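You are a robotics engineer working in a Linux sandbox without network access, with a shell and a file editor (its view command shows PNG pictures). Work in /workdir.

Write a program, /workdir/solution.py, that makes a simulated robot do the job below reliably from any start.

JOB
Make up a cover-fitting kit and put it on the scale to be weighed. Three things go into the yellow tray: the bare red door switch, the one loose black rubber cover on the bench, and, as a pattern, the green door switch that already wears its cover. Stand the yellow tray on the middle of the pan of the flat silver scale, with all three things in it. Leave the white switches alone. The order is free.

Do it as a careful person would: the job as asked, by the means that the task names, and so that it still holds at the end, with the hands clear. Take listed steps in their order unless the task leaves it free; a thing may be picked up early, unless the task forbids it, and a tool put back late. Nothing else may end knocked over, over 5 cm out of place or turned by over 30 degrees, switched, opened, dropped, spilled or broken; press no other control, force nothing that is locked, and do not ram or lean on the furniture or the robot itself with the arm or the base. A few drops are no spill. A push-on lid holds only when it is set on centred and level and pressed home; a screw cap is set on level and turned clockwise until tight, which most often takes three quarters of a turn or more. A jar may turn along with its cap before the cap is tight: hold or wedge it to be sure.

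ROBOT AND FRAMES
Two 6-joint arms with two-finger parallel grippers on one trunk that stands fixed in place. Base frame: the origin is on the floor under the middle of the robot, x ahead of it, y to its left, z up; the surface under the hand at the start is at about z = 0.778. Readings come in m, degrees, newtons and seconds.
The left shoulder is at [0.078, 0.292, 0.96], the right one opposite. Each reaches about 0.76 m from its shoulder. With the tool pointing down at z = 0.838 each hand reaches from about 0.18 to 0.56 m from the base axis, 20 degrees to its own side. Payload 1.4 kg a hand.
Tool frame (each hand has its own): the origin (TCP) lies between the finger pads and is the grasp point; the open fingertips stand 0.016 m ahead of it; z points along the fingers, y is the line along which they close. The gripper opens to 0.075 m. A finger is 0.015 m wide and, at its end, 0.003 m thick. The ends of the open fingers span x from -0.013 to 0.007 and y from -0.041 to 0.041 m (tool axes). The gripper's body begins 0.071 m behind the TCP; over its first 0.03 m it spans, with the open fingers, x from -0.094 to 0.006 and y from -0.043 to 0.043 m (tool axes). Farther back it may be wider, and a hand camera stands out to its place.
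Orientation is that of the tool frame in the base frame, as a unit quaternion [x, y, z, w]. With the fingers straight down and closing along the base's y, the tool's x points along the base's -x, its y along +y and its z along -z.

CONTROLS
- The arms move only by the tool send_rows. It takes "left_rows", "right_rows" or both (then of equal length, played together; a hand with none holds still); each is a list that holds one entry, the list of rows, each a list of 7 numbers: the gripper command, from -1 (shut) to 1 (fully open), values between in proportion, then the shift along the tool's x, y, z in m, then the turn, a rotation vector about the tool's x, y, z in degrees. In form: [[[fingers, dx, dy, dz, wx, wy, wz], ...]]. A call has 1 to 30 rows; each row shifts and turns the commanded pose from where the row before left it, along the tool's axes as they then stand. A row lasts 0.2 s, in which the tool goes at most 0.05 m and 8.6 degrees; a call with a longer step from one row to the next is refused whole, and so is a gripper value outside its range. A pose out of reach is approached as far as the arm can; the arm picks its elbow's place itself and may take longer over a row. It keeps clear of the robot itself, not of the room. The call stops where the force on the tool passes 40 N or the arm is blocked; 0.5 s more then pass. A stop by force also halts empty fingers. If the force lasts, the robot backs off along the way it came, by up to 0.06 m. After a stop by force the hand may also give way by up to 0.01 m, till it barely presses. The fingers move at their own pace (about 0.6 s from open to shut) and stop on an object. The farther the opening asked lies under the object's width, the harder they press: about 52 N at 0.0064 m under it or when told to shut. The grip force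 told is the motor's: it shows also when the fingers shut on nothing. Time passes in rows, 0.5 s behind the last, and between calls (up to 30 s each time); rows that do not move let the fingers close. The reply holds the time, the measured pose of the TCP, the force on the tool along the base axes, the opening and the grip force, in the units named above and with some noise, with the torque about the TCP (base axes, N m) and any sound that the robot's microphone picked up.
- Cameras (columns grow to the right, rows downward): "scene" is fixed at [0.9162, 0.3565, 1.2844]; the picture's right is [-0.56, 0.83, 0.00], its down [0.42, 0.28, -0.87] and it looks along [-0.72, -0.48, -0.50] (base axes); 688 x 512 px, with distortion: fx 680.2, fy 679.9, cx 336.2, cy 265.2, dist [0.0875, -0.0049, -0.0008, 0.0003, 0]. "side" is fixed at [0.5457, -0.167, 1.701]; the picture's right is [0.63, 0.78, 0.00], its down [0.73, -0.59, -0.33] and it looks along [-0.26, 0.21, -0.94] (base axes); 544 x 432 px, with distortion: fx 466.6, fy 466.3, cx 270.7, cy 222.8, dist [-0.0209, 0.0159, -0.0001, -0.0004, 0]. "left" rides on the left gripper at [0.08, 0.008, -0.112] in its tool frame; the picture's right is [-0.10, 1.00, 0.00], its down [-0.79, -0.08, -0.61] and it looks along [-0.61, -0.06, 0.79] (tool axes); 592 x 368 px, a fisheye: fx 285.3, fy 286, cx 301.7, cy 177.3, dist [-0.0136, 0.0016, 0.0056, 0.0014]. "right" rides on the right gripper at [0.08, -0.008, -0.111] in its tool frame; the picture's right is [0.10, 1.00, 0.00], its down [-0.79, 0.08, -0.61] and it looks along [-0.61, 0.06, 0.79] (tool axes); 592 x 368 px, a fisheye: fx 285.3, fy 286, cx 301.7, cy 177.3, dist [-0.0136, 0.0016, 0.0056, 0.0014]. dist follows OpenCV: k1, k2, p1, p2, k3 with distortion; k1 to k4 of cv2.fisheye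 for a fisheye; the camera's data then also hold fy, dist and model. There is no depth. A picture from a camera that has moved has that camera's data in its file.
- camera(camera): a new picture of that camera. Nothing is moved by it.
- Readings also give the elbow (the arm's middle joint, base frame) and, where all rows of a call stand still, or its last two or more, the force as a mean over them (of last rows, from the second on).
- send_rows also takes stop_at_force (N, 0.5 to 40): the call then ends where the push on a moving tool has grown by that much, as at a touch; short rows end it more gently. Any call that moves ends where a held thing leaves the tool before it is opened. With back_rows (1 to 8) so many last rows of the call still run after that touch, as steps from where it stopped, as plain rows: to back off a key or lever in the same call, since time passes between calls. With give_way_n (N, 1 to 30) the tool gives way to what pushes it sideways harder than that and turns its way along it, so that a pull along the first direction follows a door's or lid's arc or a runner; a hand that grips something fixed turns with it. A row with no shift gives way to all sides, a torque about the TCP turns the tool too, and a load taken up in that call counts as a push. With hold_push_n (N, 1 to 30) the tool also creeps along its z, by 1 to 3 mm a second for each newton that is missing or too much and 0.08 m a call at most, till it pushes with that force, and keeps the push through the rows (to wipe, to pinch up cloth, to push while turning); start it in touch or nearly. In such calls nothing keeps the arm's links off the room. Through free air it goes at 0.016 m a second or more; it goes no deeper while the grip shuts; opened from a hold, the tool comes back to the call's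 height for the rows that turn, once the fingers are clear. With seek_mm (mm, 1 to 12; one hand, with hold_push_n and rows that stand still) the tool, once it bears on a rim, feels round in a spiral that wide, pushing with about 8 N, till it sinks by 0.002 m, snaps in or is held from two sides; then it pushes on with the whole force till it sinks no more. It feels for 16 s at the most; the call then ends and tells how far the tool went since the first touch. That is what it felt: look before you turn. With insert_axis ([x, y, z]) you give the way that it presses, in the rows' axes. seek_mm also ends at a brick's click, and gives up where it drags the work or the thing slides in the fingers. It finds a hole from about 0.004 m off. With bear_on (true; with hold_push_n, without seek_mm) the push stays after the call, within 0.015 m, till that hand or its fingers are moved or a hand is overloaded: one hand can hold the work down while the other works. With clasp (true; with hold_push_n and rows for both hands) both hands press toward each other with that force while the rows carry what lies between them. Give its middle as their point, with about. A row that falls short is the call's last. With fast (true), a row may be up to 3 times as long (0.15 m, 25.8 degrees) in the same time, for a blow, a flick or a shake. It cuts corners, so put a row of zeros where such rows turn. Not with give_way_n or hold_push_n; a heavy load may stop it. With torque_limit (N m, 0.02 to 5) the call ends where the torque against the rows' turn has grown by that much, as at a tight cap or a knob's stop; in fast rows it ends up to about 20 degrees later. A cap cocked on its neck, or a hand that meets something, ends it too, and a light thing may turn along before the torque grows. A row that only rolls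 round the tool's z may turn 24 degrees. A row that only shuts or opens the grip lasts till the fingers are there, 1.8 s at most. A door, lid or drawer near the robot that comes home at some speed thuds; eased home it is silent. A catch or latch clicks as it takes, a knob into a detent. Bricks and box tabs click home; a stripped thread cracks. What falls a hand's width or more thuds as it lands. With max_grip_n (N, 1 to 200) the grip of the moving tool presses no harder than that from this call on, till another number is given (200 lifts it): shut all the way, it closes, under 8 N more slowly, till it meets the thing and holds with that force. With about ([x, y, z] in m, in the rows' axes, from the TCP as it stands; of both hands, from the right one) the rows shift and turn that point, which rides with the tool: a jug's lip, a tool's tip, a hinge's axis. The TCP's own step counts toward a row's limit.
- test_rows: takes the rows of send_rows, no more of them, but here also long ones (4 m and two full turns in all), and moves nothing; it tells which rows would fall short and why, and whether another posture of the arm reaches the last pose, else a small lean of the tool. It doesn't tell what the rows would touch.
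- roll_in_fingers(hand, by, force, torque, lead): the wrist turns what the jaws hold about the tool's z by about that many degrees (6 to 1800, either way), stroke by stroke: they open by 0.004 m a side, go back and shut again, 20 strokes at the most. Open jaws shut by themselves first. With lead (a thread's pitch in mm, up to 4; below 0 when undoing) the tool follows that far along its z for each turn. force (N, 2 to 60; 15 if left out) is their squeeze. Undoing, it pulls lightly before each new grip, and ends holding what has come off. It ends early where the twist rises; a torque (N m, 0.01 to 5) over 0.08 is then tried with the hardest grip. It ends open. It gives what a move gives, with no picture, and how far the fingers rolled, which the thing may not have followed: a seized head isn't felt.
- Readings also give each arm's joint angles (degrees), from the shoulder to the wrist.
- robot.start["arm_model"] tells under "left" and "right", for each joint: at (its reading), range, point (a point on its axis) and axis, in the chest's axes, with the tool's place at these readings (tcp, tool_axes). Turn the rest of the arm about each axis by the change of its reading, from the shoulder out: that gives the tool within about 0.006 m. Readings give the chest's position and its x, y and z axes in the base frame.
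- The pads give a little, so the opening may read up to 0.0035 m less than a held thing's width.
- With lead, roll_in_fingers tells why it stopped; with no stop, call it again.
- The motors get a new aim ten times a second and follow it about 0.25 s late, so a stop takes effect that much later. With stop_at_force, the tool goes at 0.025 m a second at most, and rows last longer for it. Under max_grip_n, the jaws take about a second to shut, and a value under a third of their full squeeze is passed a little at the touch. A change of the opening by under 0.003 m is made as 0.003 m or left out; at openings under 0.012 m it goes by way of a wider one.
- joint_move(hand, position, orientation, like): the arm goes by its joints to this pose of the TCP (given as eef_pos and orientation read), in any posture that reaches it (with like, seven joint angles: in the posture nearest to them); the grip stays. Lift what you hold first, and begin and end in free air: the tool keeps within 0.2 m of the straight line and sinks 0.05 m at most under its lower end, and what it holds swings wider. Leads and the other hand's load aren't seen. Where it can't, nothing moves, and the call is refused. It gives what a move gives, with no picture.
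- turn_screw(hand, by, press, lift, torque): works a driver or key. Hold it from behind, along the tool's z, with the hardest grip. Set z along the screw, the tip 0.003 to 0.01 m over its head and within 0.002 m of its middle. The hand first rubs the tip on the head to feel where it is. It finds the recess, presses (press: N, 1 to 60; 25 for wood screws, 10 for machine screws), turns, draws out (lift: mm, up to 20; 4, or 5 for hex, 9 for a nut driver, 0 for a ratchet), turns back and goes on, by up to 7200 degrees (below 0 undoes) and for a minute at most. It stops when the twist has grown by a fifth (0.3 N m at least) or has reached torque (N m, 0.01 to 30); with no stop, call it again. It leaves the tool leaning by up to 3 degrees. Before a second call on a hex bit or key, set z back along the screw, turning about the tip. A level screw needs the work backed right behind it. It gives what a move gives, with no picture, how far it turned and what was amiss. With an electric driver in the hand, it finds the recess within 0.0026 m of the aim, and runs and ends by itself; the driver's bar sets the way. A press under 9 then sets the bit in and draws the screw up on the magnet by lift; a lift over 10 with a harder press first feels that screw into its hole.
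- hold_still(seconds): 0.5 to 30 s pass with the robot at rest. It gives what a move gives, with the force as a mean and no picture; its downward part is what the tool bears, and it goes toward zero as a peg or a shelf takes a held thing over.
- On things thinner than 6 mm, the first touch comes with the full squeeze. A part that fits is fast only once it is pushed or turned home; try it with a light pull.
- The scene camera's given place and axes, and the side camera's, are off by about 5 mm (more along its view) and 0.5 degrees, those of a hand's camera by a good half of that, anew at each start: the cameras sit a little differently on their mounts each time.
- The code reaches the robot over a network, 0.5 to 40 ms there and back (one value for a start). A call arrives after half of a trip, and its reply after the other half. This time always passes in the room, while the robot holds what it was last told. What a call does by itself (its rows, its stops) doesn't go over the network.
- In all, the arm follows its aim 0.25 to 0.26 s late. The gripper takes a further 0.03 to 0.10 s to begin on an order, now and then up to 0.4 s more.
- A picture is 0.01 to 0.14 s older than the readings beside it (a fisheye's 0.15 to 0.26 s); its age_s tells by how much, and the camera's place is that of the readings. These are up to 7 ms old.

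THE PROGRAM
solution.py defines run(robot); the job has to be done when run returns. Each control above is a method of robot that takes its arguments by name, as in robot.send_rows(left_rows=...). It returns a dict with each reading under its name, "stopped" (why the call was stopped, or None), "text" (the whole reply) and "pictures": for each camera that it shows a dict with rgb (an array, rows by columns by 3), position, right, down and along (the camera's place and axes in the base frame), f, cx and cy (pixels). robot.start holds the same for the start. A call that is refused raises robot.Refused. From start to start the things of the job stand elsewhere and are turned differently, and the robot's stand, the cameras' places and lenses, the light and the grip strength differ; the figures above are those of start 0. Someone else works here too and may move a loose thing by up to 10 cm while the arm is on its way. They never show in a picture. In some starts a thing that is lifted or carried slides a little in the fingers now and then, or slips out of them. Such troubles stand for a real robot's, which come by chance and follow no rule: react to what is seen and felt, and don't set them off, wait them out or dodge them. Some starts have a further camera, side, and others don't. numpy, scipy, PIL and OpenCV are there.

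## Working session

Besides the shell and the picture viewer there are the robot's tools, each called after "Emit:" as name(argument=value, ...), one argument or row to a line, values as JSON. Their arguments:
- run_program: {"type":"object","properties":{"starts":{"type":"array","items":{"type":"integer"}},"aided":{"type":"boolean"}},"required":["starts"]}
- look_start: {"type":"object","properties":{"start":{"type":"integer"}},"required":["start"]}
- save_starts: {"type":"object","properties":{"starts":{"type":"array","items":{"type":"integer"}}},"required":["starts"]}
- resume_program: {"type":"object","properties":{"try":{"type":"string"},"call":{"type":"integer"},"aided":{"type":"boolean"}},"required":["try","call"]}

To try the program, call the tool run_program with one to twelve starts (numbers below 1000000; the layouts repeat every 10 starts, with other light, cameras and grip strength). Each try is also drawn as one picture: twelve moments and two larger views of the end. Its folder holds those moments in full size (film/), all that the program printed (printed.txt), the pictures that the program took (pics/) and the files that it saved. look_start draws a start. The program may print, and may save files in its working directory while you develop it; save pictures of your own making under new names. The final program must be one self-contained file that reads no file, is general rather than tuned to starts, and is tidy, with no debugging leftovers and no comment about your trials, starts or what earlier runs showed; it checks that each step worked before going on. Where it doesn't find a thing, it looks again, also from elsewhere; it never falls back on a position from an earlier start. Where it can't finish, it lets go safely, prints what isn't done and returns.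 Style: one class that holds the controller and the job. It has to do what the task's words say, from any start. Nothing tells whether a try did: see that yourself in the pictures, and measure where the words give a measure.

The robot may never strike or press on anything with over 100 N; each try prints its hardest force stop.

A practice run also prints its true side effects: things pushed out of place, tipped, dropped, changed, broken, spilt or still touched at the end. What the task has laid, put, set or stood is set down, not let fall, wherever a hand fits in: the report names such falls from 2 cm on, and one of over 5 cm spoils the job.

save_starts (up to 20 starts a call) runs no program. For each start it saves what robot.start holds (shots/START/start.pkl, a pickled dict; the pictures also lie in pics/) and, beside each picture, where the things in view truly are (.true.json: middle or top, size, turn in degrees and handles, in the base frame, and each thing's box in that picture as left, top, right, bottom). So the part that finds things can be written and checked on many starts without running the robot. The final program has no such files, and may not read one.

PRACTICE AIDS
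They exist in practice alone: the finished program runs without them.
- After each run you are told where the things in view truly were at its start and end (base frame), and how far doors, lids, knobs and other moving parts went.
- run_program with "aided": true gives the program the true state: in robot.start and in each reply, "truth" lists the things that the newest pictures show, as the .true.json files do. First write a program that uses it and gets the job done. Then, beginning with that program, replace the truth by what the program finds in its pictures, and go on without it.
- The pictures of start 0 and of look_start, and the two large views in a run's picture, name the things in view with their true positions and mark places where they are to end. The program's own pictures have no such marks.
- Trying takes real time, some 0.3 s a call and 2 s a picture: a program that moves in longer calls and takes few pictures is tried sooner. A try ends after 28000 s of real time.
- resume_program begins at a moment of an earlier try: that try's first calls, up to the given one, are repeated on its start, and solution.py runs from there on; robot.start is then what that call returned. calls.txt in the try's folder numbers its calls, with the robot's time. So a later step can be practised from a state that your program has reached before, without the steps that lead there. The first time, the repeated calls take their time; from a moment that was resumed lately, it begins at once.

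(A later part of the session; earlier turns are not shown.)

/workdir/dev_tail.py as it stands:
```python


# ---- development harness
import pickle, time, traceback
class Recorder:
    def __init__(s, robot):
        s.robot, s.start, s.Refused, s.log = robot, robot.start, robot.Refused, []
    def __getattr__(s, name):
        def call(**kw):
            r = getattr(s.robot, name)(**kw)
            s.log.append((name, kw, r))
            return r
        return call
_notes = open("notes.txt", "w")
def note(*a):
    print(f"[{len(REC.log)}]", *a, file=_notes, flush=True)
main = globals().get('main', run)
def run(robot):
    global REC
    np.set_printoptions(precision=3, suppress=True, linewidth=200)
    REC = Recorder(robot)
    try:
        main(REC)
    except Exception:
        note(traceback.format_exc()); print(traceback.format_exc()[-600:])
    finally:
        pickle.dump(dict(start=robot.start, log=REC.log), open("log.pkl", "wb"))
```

View /workdir/runs/005_start0/film.png

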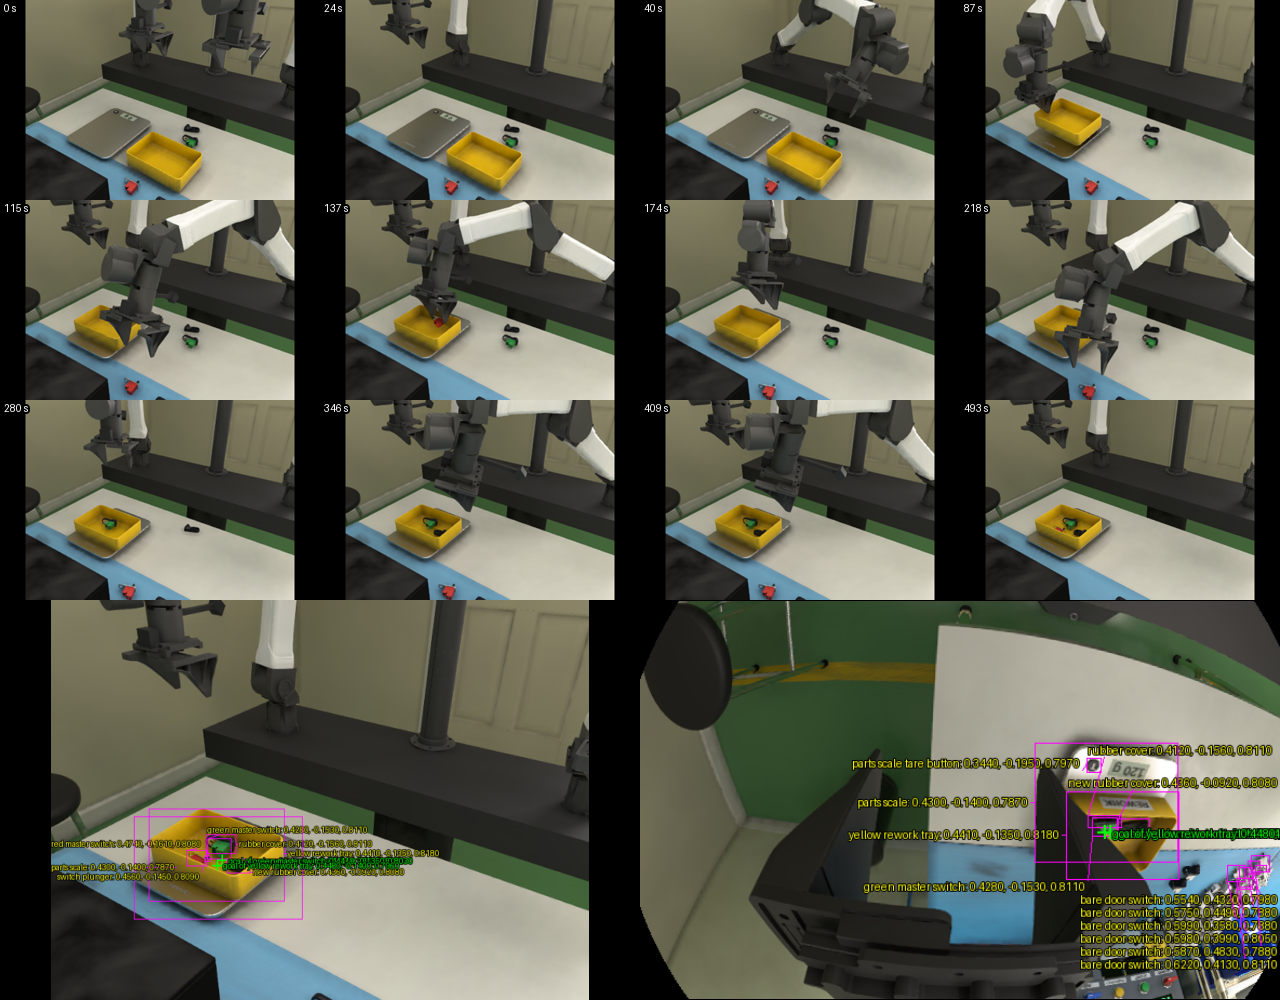

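```bash
cd /workdir; ls; wc -l src/*.py dev_tail.py; cat src/a_head.py src/b_arms.py
```

```text
base.py
base2.py
build.py
cal.py
cal2.py
cal3.py
cal4.py
cal5.py
cal6.py
common.py
crops.py
dev_tail.py
e1.py
exp1.py
fing.py
fing2.py
kin.py
mock.py
nt.sh
off.py
pics
runs
shots
solution.py
src
start0
t1.py
t2.py
t3.py
t4.py
t5.py
t6.py
t7.py
t8.py
v
  331 src/a_head.py
  186 src/b_arms.py
  430 src/c_see.py
  398 src/d_job.py
   27 dev_tail.py
 1372 total
"""Make up a cover-fitting kit and stand it on the scale.

The arms' readings are some degrees off, so both arms are first calibrated from their own
hand cameras. The tray is then stood on the middle of the pan, and the green switch, the loose
cover and the red switch are set down in it. Each step starts from fresh pictures and is checked
in new ones; whatever was moved or has slipped is found again and fetched again.

Poses are 4x4 matrices in the base frame, lengths are metres.
"""
from itertools import combinations, product
from types import SimpleNamespace

import cv2
import numpy as np
from scipy.optimize import minimize
from scipy.spatial import ConvexHull
from scipy.spatial.transform import Rotation

SIDES = {"left": 1, "right": -1}
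JOINTS = [0, 1, 3, 4, 5, 6]           # the six real joints among the seven that are read
BENCH_HEIGHT = 0.778
FULL_OPENING = 0.075
MIDDLE = np.array([0.44, 0.0])        # of the part of the bench that the arms can reach
AREA = (0.17, 0.75, -0.42, 0.42)      # x and y limits of the search
CELL = 0.002                          # grid of the top views of that area

# The tray's and the scale's frames lie in the middle of their bottoms, x along the longer side.
TRAY = SimpleNamespace(half=np.array([0.085, 0.060]), corner=0.0115, height=0.043, taper=0.002,
                       floor=0.003)
SCALE = SimpleNamespace(half=np.array([0.110, 0.085]), corner=0.02, height=0.018,
                        pan=0.018, button=np.array([-0.086, -0.055]))
CLUTTER = SimpleNamespace(half=np.array([0.03, 0.03]), corner=0.03, height=0.026)   # any other thing

# Sections through a finger: tool z, tool x of its back edge, thickness. Its front edge is straight.
FINGER = np.array([[0.016, -0.004, 0.004], [0.0, -0.018, 0.008], [-0.015, -0.031, 0.011],
                   [-0.03, -0.045, 0.017], [-0.045, -0.07, 0.024], [-0.055, -0.094, 0.026],
                   [-0.07, -0.094, 0.026]])
FINGER_FRONT = 0.006
PAD = np.array([-0.002, 0.0, 0.008])  # the spot between the fingertips that takes a small thing

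CARRY_HEIGHT = 0.085                  # of the fingertips over the bench, clear of the tray on the scale
CENTRED = 0.009                       # how far from the pan's middle the tray may stand
SOFT_GRIP, FIRM_GRIP, TOUCH = 20, 200, 12   # newtons

# Where the left hand looks from (the right one mirrors it): the spot's x and y from the middle,
# the hand's yaw, the distance, the tilt and the sideways tilt.
SURVEY = [(0.0, 0.12, 10, 0.38, -15, 0), (-0.1, 0.06, 25, 0.32, -15, 10), (0.05, 0.08, 25, 0.28, 15, -15),
          (0.08, 0.0, -30, 0.30, 20, 15), (0.0, -0.1, -60, 0.34, 0, -15), (-0.1, -0.08, -80, 0.30, -15, 10),
          (-0.02, -0.05, -10, 0.28, 5, 20), (0.0, 0.05, -50, 0.27, -10, -20)]
WIDE_SURVEY = [(-0.16, 0.25, 0, 0.32, -25, 0), (0.0, 0.28, 20, 0.32, -15, 0), (0.14, 0.2, 0, 0.3, 0, 0),
               (0.14, 0.05, -25, 0.3, 0, 0), (0.0, 0.1, 70, 0.3, -15, 0), (0.02, 0.0, -100, 0.3, -15, 0),
               (-0.16, 0.05, -45, 0.32, -25, 0)]


# ---------------------------------------------------------------------------- geometry

def make_pose(position=(0, 0, 0), rotation=np.eye(3)):
    position, rotation = np.asarray(position, float), np.asarray(rotation, float)
    pose = np.zeros(np.broadcast_shapes(position.shape[:-1], rotation.shape[:-2]) + (4, 4))
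    pose[..., :3, :3], pose[..., :3, 3], pose[..., 3, 3] = rotation, position, 1
    return pose


def turn(vector):
    return Rotation.from_rotvec(vector).as_matrix()


def turn_vector(rotation):
    return Rotation.from_matrix(rotation).as_rotvec()


def upright(x, y, z, yaw):
    return make_pose((x, y, z), turn([0, 0, yaw]))


def heading(pose):
    return np.arctan2(pose[1, 0], pose[0, 0])


def lean(pose):
    """Angle in degrees between a pose's z axis and the vertical."""
    return np.degrees(np.arccos(min(1.0, abs(pose[2, 2]))))


def raised(pose, height):
    return make_pose(np.multiply.outer(height, [0, 0, 1])) @ pose


def transform(pose, points):
    return points @ np.swapaxes(pose[..., :3, :3], -1, -2) + pose[..., None, :3, 3]


def tool_rotation(yaw, tilt=0.0, sideways=0.0):
    """The tool pointing down, turned by yaw, its fingers tilted away from its camera (degrees)."""
    angles = np.stack(np.broadcast_arrays(yaw, np.negative(tilt), sideways), -1)
    return Rotation.from_euler("ZYX", angles, degrees=True).as_matrix() @ np.diag([-1.0, 1, -1])


def pose_gap(a, b):
    """Distance in metres and angle in degrees between poses."""
    step = np.linalg.inv(a) @ b
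    return (np.linalg.norm(step[..., :3, 3], axis=-1),
            np.degrees(np.linalg.norm(turn_vector(step[..., :3, :3]), axis=-1)))


def outline_distance(xy, half, corner):
    """Signed distance from a rounded rectangle about the origin, negative inside."""
    d = np.abs(xy) - (half - corner)
    outside = np.hypot(np.maximum(d[..., 0], 0), np.maximum(d[..., 1], 0))
    return outside + np.minimum(np.maximum(d[..., 0], d[..., 1]), 0) - corner


def footprint_distance(points, pose, shape):
    """The same for points of the base frame and the outline of a shape that stands at a pose."""
    local = (points[..., :2] - pose[:2, 3]) @ turn([0, 0, heading(pose)])[:2, :2]
    return outline_distance(local, shape.half, shape.corner)


def footprint(points):
    """The pose and the shape of the smallest upright box round some points."""
    (x, y), size, angle = cv2.minAreaRect(np.float32(points[:, :2] * 1000))
    return (upright(x / 1000, y / 1000, 0, np.radians(angle)),
            SimpleNamespace(half=np.array(size) / 2000, corner=0.004, height=points[:, 2].max()))


def hand_points(opening):
    """Points on the fingers, the gripper's body and its camera, in the tool frame."""
    points = []
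    for z in np.r_[np.arange(0.016, -0.05, -0.006), -0.055]:
        back, thick = (np.interp(-z, -FINGER[:, 0], FINGER[:, k]) for k in (1, 2))
        xs = np.linspace(back, FINGER_FRONT, 2 + int((FINGER_FRONT - back) / 0.012))
        points += [(x, side * (opening / 2 + t), z) for x, side, t in product(xs, (-1, 1), (0, thick))]
    points += product(np.linspace(-0.094, 0.006, 5), np.linspace(-0.045, 0.045, 5), [-0.063])
    points += product((0.04, 0.065, 0.1), (-0.022, 0, 0.022), (-0.098, -0.13))
    return np.array(points)


def robust_fit(residuals, start, sigma, scales, weights=1.0, expected=0.0):
    """Least squares that ignores residuals far over each of the scales in turn; the unknowns are
    thought to lie within about sigma of what is expected."""
    x, prior = np.array(start, float), 1 / np.asarray(sigma, float) ** 2
    for scale in scales:
        r = residuals(x)
        jacobian = np.array([residuals(x + 1e-5 * e) - r for e in np.eye(len(x))]) / 1e-5
        weighted = jacobian * (weights / (1 + (r / scale) ** 2))
        x -= np.linalg.solve(weighted @ jacobian.T + np.diag(prior), weighted @ r + prior * (x - expected))
    return x


# ---------------------------------------------------------------------------- the small things

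def block(x0, x1, half_width, z0, z1):
    return np.array(list(product((x0, x1), (-half_width, half_width), (z0, z1))))


def ring(x, radius, z):
    a = np.linspace(0, 2 * np.pi, 12, endpoint=False)
    return np.c_[x + radius * np.cos(a), radius * np.sin(a), np.full(12, z)]


def tab(half_length, half_width, z0, z1):
    """A plate that is square at one end and round at the other."""
    end = half_length - half_width
    return np.vstack([block(-half_length, end, half_width, z0, z1),
                      ring(end, half_width, z0), ring(end, half_width, z1)])


def switch_body(colour):
    return [(colour, block(-0.021, -0.008, 0.0075, -0.013, 0.010)),
            (colour, block(-0.008, 0.002, 0.0075, -0.007, 0.010))]


def cover_parts(z):
    return [("black", tab(0.0245, 0.0105, z - 0.0075, z - 0.002)),
            ("black", np.vstack([ring(-0.014, 0.010, z - 0.002), ring(-0.014, 0.010, z + 0.001),
                                 ring(-0.014, 0.005, z + 0.007)])),
            ("black", np.vstack([ring(-0.014, 0.0045, z + 0.007), ring(-0.014, 0.0045, z + 0.011)]))]


def make_model(colour, parts, balance, grips):
    """parts: (colour, convex points) from low z to high z. balance: the centre of mass.
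    grips: (axis of the model to close along, point to close on, width there, drawback)."""
    points = np.vstack([p for _, p in parts])
    hull, rests = ConvexHull(points), []
    for corners, plane in zip(hull.simplices, hull.equations):
        down = plane[:3]
        shares = np.linalg.solve(np.vstack([np.c_[points[corners].T, down], [1, 1, 1, 0]]),
                                 np.r_[balance, 1])[:3]
        if shares.min() > -0.1 and all(down @ known < np.cos(np.radians(20)) for known in rests):
            rests.append(down)
    rests = [Rotation.align_vectors([0, 0, -1], down)[0].as_matrix() for down in rests]
    centre = np.mean([p.mean(0) for c, p in parts if c == colour][:2], 0)
    return SimpleNamespace(colour=colour, parts=parts, points=points, rests=rests, centre=centre,
                           balance=np.array(balance), grips=grips)


MODELS = {
    "red switch": make_model(
        "red", switch_body("red") + [
            (None, tab(0.0225, 0.009, 0.010, 0.0118)), ("red", block(-0.021, 0.002, 0.0075, 0.0118, 0.0135)),
            ("black", np.vstack([ring(-0.014, 0.0025, 0.0135), ring(-0.014, 0.0025, 0.024)]))],
        (-0.008, 0, 0.004),
        [(0, (0, 0, 0.008), 0.045, 0), (1, (-0.010, 0, 0.002), 0.018, 0),
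         (2, (-0.002, 0, 0.001), 0.030, 3)]),
    "green switch": make_model(
        "green", switch_body("green") + cover_parts(0.017), (-0.008, 0, 0.005),
        [(0, (0, 0, 0.010), 0.050, 0), (1, (-0.008, 0, 0.006), 0.022, 0),
         (2, (0.003, 0, 0.004), 0.030, 3)]),
    "rubber cover": make_model(
        "black", cover_parts(0), (-0.003, 0, -0.003),
        [(1, (-0.004, 0, -0.004), 0.022, 0), (0, (0, 0, -0.004), 0.050, 1.5),
         (2, (0.007, 0, -0.005), 0.014, 0.5)]),
}


# ---------------------------------------------------------------------------- pictures

def project(picture, camera, points):
    """Pixels of points, seen by a camera at the given pose (x right, y down, z along its view)."""
    local = (points - camera[:3, 3]) @ camera[:3, :3]
    k = np.r_[picture.get("dist", []), np.zeros(5)]
    radius = np.maximum(np.hypot(local[..., 0], local[..., 1]), 1e-9)
    angle = np.arctan2(radius, local[..., 2])
    if picture.get("model") == "fisheye":
        bent = angle * np.polyval(np.r_[k[3::-1], 1], np.minimum(angle, 1.5) ** 2)
    else:
        bent = np.tan(np.minimum(angle, 1.2))
        bent = bent * np.polyval([k[4], k[1], k[0], 1], np.minimum(bent, 1) ** 2)
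    focal = [picture["f"], picture.get("fy", picture["f"])]
    return local[..., :2] * (bent / radius)[..., None] * focal + [picture["cx"], picture["cy"]]


def pixel_rays(picture, pixels):
    """Unit rays of pixels in the camera's frame."""
    angles = np.linspace(1e-6, 1.4 if picture.get("model") == "fisheye" else 1.15, 400)
    table = project(picture, np.eye(4), np.c_[np.sin(angles), 0 * angles, np.cos(angles)])
    xy = (pixels - [picture["cx"], picture["cy"]]) / [picture["f"], picture.get("fy", picture["f"])]
    radius = np.maximum(np.hypot(*xy.T), 1e-9)
    angle = np.interp(radius, (table[:, 0] - picture["cx"]) / picture["f"], angles)
    return np.c_[xy * (np.sin(angle) / radius)[:, None], np.cos(angle)]


def sample(image, pixels):
    return cv2.remap(image, pixels.astype(np.float32), None, cv2.INTER_LINEAR)


def ramp(value, low, high):
    return np.clip((value - low) / (high - low), 0, 1).astype(np.float32)


def area_grid():
    xs, ys = np.arange(AREA[0], AREA[1], CELL), np.arange(AREA[2], AREA[3], CELL)
    return np.stack(np.meshgrid(xs, ys, [0.0], indexing="ij"), -1)[:, :, 0]


def colour_maps(rgb, white):
    """How surely each pixel has each of the colours that matter; white is the bench's colour."""
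    image = cv2.GaussianBlur(rgb.astype(np.float32), (0, 0), 0.6) / np.float32(white)
    r, g, b = cv2.split(image)
    high, low = np.maximum(np.maximum(r, g), b), np.minimum(np.minimum(r, g), b)
    red = ramp((r - g - 0.6 * np.maximum(g - b, 0)) / (r + 0.06), 0.14, 0.30) * ramp(r, 0.10, 0.17)
    green = ramp((g - np.maximum(r, b)) / (g + 0.06), 0.10, 0.22) * ramp(g, 0.15, 0.22)
    return {"red": red, "green": green,
            "black": ramp(high, 0.50, 0.32) * ramp(high - low, 0.22, 0.13) * (1 - red) * (1 - green),
            "pale": ramp(low, 0.45, 0.6) * ramp((high - low) / (high + 0.01), 0.28, 0.16),
            "yellow": ((g > 0.55 * r) & (g < 1.05 * r) & (r > 0.2) & (b < 0.26 * (r + g))).astype(np.float32),
            "yellowness": (r + g) / 2 - b, "light": high}


def clear_pixels(picture, mount, opening, margin):
    """Mask of the pixels that show the room, not the camera's own hand or the lens's rim."""
    hidden = np.zeros(picture["rgb"].shape[:2], np.uint8)
    solids = [np.array(list(product((-0.094, -0.04, 0.008), np.linspace(-0.045, 0.045, 7), (-0.061, -0.11))))]
    for side, k in product((-1, 1), range(len(FINGER) - 1)):
        solids.append(np.array([(x, side * (opening / 2 + t), z) for z, back, thick in FINGER[k:k + 2]
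                                for x in (back, FINGER_FRONT) for t in (0, thick)]))
    for solid in solids:
        cv2.fillConvexPoly(hidden, cv2.convexHull(np.int32(np.round(project(picture, mount, solid)))), 1)
    hidden = cv2.dilate(hidden, cv2.getStructuringElement(cv2.MORPH_ELLIPSE, (2 * margin + 1,) * 2))
    rows, columns = np.indices(hidden.shape)
    hidden[np.hypot(columns - picture["cx"], rows - picture["cy"]) > 0.5 * hidden.shape[1]] = 1
    hidden[:2], hidden[-2:], hidden[:, :2], hidden[:, -2:] = 1, 1, 1, 1
    return (1 - hidden).astype(np.float32)


def tray_edge_rays(view):
    """Rays along the outline of the tray, wherever nothing hides it."""
    count, labels, stats, _ = cv2.connectedComponentsWithStats(np.uint8(view.colours["yellow"] * view.clear))
    areas = stats[1:, cv2.CC_STAT_AREA]
    if count < 2:
        return np.zeros((0, 3))
    rows, columns = np.nonzero(np.isin(labels, 1 + np.flatnonzero(areas > 150)))
    hits = view.camera[:3, :3] @ pixel_rays(view.picture, np.c_[columns, rows].astype(float)).T
    reach = (BENCH_HEIGHT + 0.03 - view.camera[2, 3]) / np.minimum(hits[2], -1e-3)
    x, y = view.camera[:2, 3:] + hits[:2] * reach
    near = (x > AREA[0]) & (x < AREA[1]) & (y > AREA[2]) & (y < AREA[3])
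    mask = np.zeros(labels.shape, np.uint8)
    mask[rows[near], columns[near]] = 1
    if mask.sum() < 800:
        return np.zeros((0, 3))
    cv2.fillConvexPoly(hull := np.zeros_like(mask), cv2.convexHull(cv2.findNonZero(mask)), 1)
    edge = np.vstack(cv2.findContours(mask, cv2.RETR_EXTERNAL, cv2.CHAIN_APPROX_NONE)[0])[::4, 0]
    edge = edge[cv2.distanceTransform(hull, cv2.DIST_L2, 3)[edge[:, 1], edge[:, 0]] < 15]
    soft = cv2.GaussianBlur(mask.astype(np.float32), (0, 0), 2)
    outward = -np.stack(np.gradient(soft)[::-1], -1)[edge[:, 1], edge[:, 0]]
    outward /= np.linalg.norm(outward, axis=1, keepdims=True) + 1e-9
    steps = np.arange(-3, 4.01, 0.25)
    across = edge[:, None] + outward[:, None] * steps[:, None]
    profile = sample(view.colours["yellowness"], across)
    inner, outer = profile[:, :4].mean(1, keepdims=True), profile[:, -4:].mean(1, keepdims=True)
    good = ((sample(view.clear, across).min(1) > 0.99) & (sample(view.colours["black"], across)[:, -1] < 0.5)
            & (inner - outer > 0.12)[:, 0])
    share = np.clip((profile - outer) / np.maximum(inner - outer, 1e-3), 0, 1)[:, 2:-4]
    offset = steps[2] + 0.25 * (share.sum(1, keepdims=True) - 0.5)
    return pixel_rays(view.picture, (edge + outward * offset)[good])


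def wall_distances(tray, origins, rays, low=0.0):
    """How far outside the tray's wall rays pass, at several heights up to its rim, and how far
    from their origins that is."""
    origins, rays = (origins - tray[:3, 3]) @ tray[:3, :3], rays @ tray[:3, :3]
    heights = np.linspace(low, TRAY.height, 7)
    reach = (heights - origins[..., 2:]) / np.minimum(rays[..., 2:], -0.05)
    xy = origins[..., None, :2] + rays[..., None, :2] * reach[..., None]
    return outline_distance(xy, TRAY.half, TRAY.corner) + TRAY.taper * (1 - heights / TRAY.height), reach


def tray_misfit(tray, origins, rays):
    """Angles in milliradians by which rays miss the outline of a tray at this pose."""
    distances, reach = wall_distances(tray, origins, rays)
    return 1000 * (distances / np.maximum(reach, 0.02)).min(-1)


class KitJob:
    """The two arms with their cameras, what they have seen, and the job."""

    def __init__(self, robot):
        self.robot = robot
        self.reading = robot.start
        self.arms = {hand: self.make_arm(hand) for hand in SIDES}
        self.bench = BENCH_HEIGHT
        self.scale = None         # poses, as last seen
        self.tray = None
        self.things = {}
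        self.clutter = []         # places of other things that the hands must miss
        self.active = None        # the hand that is out over the bench
        self.load = None          # the grasp with which that hand holds something

    # ------------------------------------------------------------------------ kinematics

    def make_arm(self, hand):
        model, chest = self.reading["arm_model"][hand], np.array(self.reading["chest position"])
        axes = np.array(model["axis"])[JOINTS]
        axes /= np.linalg.norm(axes, axis=1, keepdims=True)
        points = np.array(model["point"])[JOINTS] + chest
        twists = np.zeros((6, 4, 4))
        twists[:, :3, :3] = np.cross(np.eye(3), axes[:, None])
        twists[:, :3, 3] = np.cross(points, axes)
        low, high = np.radians(np.array(model["range"])[JOINTS] + [3, -3]).T
        low[2] = np.radians(30)   # keeps the elbow from stretching straight
        picture = self.reading["pictures"][hand]
        camera = make_pose(picture["position"], Rotation.from_matrix(
            np.array([picture["right"], picture["down"], picture["along"]]).T).as_matrix())
        tool = make_pose(np.array(model["tcp"]) + chest,
                         Rotation.from_matrix(np.array(model["tool_axes"]).T).as_matrix())
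        mount = np.linalg.inv(self.read_pose(hand)) @ camera
        return SimpleNamespace(axes=axes, points=points, twists=twists, tool=tool, low=low, high=high,
                               zero=np.radians(np.array(model["at"])[JOINTS]), offsets=np.zeros(6),
                               base=np.eye(4), mount=mount, given_mount=mount,
                               white=np.full(3, 200.0), opening=FULL_OPENING)

    def forward(self, hand, angles):
        """The tool's pose at these joint angles, and its Jacobian."""
        arm, angles = self.arms[hand], np.asarray(angles)
        pose, axes, points = np.broadcast_to(np.eye(4), angles.shape[:-1] + (4, 4)), [], []
        for k, twist in enumerate(arm.twists):
            axes.append(pose[..., :3, :3] @ arm.axes[k])
            points.append(pose[..., :3, :3] @ arm.points[k] + pose[..., :3, 3])
            angle = (angles[..., k] - arm.zero[k])[..., None, None]
            pose = pose @ (np.eye(4) + np.sin(angle) * twist + (1 - np.cos(angle)) * (twist @ twist))
        pose, axes, points = pose @ arm.tool, np.stack(axes, -2), np.stack(points, -2)
        jacobian = np.concatenate([np.cross(axes, pose[..., None, :3, 3] - points), axes], -1)
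        return pose, np.swapaxes(jacobian, -1, -2)

    def inverse(self, hand, poses, seeds=None):
        """Joint readings that truly bring the tool to each pose, and whether they do."""
        arm = self.arms[hand]
        poses = np.linalg.inv(arm.base) @ np.reshape(poses, (-1, 4, 4))
        angles = np.tile(np.radians([25.0, 45, 80, 50, 90, 0]), (len(poses), 1)) if seeds is None else seeds
        weight = np.array([1, 1, 1, 0.2, 0.2, 0.2])
        for _ in range(30):
            reached, jacobian = self.forward(hand, angles + arm.offsets)
            error = weight * np.c_[poses[:, :3, 3] - reached[:, :3, 3],
                                   turn_vector(poses[:, :3, :3] @ np.swapaxes(reached[:, :3, :3], 1, 2))]
            if np.abs(error).max() < 2e-5:
                break
            jacobian = jacobian * weight[:, None]
            back = np.swapaxes(jacobian, 1, 2)
            step = (back @ np.linalg.solve(jacobian @ back + 5e-5 * np.eye(6), error[..., None]))[..., 0]
            step /= np.maximum(1, np.abs(step).max(1, keepdims=True) / 0.4)
            angles = np.clip(angles + step, arm.low, arm.high)
        return angles, np.abs(error).max(1) < 5e-4

    def joints(self, hand):
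        return np.radians(np.array(self.reading[f"{hand}_joint angles"])[JOINTS])

    def read_pose(self, hand):
        return make_pose(self.reading[f"{hand}_eef_pos"],
                         Rotation.from_quat(self.reading[f"{hand}_orientation"]).as_matrix())

    def reached(self, hand, angles):
        """Where the tool truly is at these joint readings."""
        return self.arms[hand].base @ self.forward(hand, angles + self.arms[hand].offsets)[0]

    def true_pose(self, hand, angles, read):
        """A read pose of the tool, corrected for the arm's errors."""
        return self.reached(hand, angles) @ np.linalg.inv(self.forward(hand, angles)[0]) @ read

    def pose(self, hand):
        return self.true_pose(hand, self.joints(hand), self.read_pose(hand))

    # ------------------------------------------------------------------------ moving

    def send(self, hand, steps, **options):
        """Plays steps of the tool (shift and turn); tells whether they ran to their end."""
        grip = float(np.clip(2 * self.arms[hand].opening / FULL_OPENING - 1, -1, 1))
        rows = [[grip, *map(float, step)] for step in steps]
        for first in range(0, len(rows), 30):
            self.reading = self.robot.send_rows(**{f"{hand}_rows": [rows[first:first + 30]]}, **options)
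            if self.reading["stopped"]:
                return False
        return True

    def grip(self, hand, opening, **options):
        """Sets the fingers and gives the opening at which they came to rest."""
        self.arms[hand].opening = opening
        self.send(hand, np.zeros((4, 6)), **options)
        return self.reading[f"{hand}_opening"]

    def way(self, hand, goal, count, straight):
        """Read poses that lead to the goal, by a straight line or by turning the joints evenly
        without sagging on the way."""
        start, now = self.pose(hand), self.joints(hand)
        end, reachable = self.inverse(hand, goal, now[None] if straight else None)
        shares = np.linspace(0, 1, count + 1)[1:, None]
        angles = now + shares * (end - now)
        if straight:
            swing = turn_vector(start[:3, :3].T @ goal[:3, :3])
            line = make_pose(start[:3, 3] + shares * (goal[:3, 3] - start[:3, 3]),
                             start[:3, :3] @ turn(shares * swing))
        else:
            line = self.reached(hand, angles)
            level = start[2, 3] + shares[:, 0] * (goal[2, 3] - start[2, 3])
            line = raised(line, np.maximum(level - line[:, 2, 3], 0))
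        angles = self.inverse(hand, line, angles)[0]
        if not reachable[0] and pose_gap(self.reached(hand, angles[-1]), goal)[0] > 0.01:
            raise RuntimeError(f"the {hand} hand cannot reach where it has to go")
        return np.concatenate([self.read_pose(hand)[None], self.forward(hand, angles)[0]])

    def move(self, hand, goal, straight=True, stride=0.025, **options):
        """One pass toward the goal; tells whether nothing stopped it."""
        poses = self.way(hand, goal, 8, straight)
        lengths, angles = pose_gap(poses[:-1], poses[1:])
        count = max(1, int(np.ceil(8 * max(lengths.max() / stride, angles.max() / 6.5))))
        poses = self.way(hand, goal, count, straight)
        steps = np.linalg.inv(poses[:-1]) @ poses[1:]
        steps = np.c_[steps[:, :3, 3], np.degrees(turn_vector(steps[:, :3, :3]))]
        return self.send(hand, np.vstack([steps, np.zeros(6)]), **options)

    def go(self, hand, goal, tolerance=0.012, straight=True, stride=0.025):
        """Moves to the goal and makes up for what the soft joints leave over."""
        for attempt in range(6):
            if not self.move(hand, goal, straight or attempt > 0, stride):
                raise RuntimeError(f"the {hand} hand was stopped: {self.reading['stopped']}")
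            distance, angle = pose_gap(self.pose(hand), goal)
            if distance < tolerance and angle < 400 * tolerance + 0.3:
                return
            if attempt and distance > 0.02:
                break
        if distance > max(0.008, tolerance):
            raise RuntimeError(f"the {hand} hand did not get where it was sent")

    def lower(self, hand, goal):
        """Goes gently to a goal at which something touches down; gives the height that is left."""
        for _ in range(3):
            free = self.move(hand, raised(goal, -0.001), stride=0.004, stop_at_force=TOUCH)
            left = self.pose(hand)[2, 3] - goal[2, 3]
            if left < 0.001 or not free or self.reading[f"{hand}_ft_force"][2] > TOUCH / 2:
                break
        return left

    def rise(self, hand, height=0.1):
        """Draws the hand up until its fingertips are this far over the bench, straight up as far as
        the arm allows; tells whether nothing stopped it."""
        for _ in range(4):
            pose = self.pose(hand)
            missing = self.bench + height - transform(pose, hand_points(0))[:, 2].min()
            if missing < 0.008:
                break
            inward = (self.arms[hand].points[0] - pose[:3, 3]) * [1, 1, 0]
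            ways = np.array(list(product(np.arange(0, 0.4, 0.03), (missing, min(missing, 0.03)))))
            goals = make_pose(ways[:, :1] * inward) @ raised(pose, ways[:, 1])
            reachable = self.inverse(hand, goals, np.tile(self.joints(hand), (len(goals), 1)))[1]
            if not self.move(hand, goals[np.argmax(reachable)], stride=0.015):
                return False
        return True

    def park(self, hand):
        self.rise(hand)
        self.go(hand, make_pose((0.25, 0.36 * SIDES[hand], self.bench + 0.21), tool_rotation(0)),
                tolerance=0.03, straight=False, stride=0.04)

    def use(self, hand):
        """Gives this hand the bench to itself."""
        if self.active != hand:
            self.park("left" if hand == "right" else "right")
            self.active = hand
```

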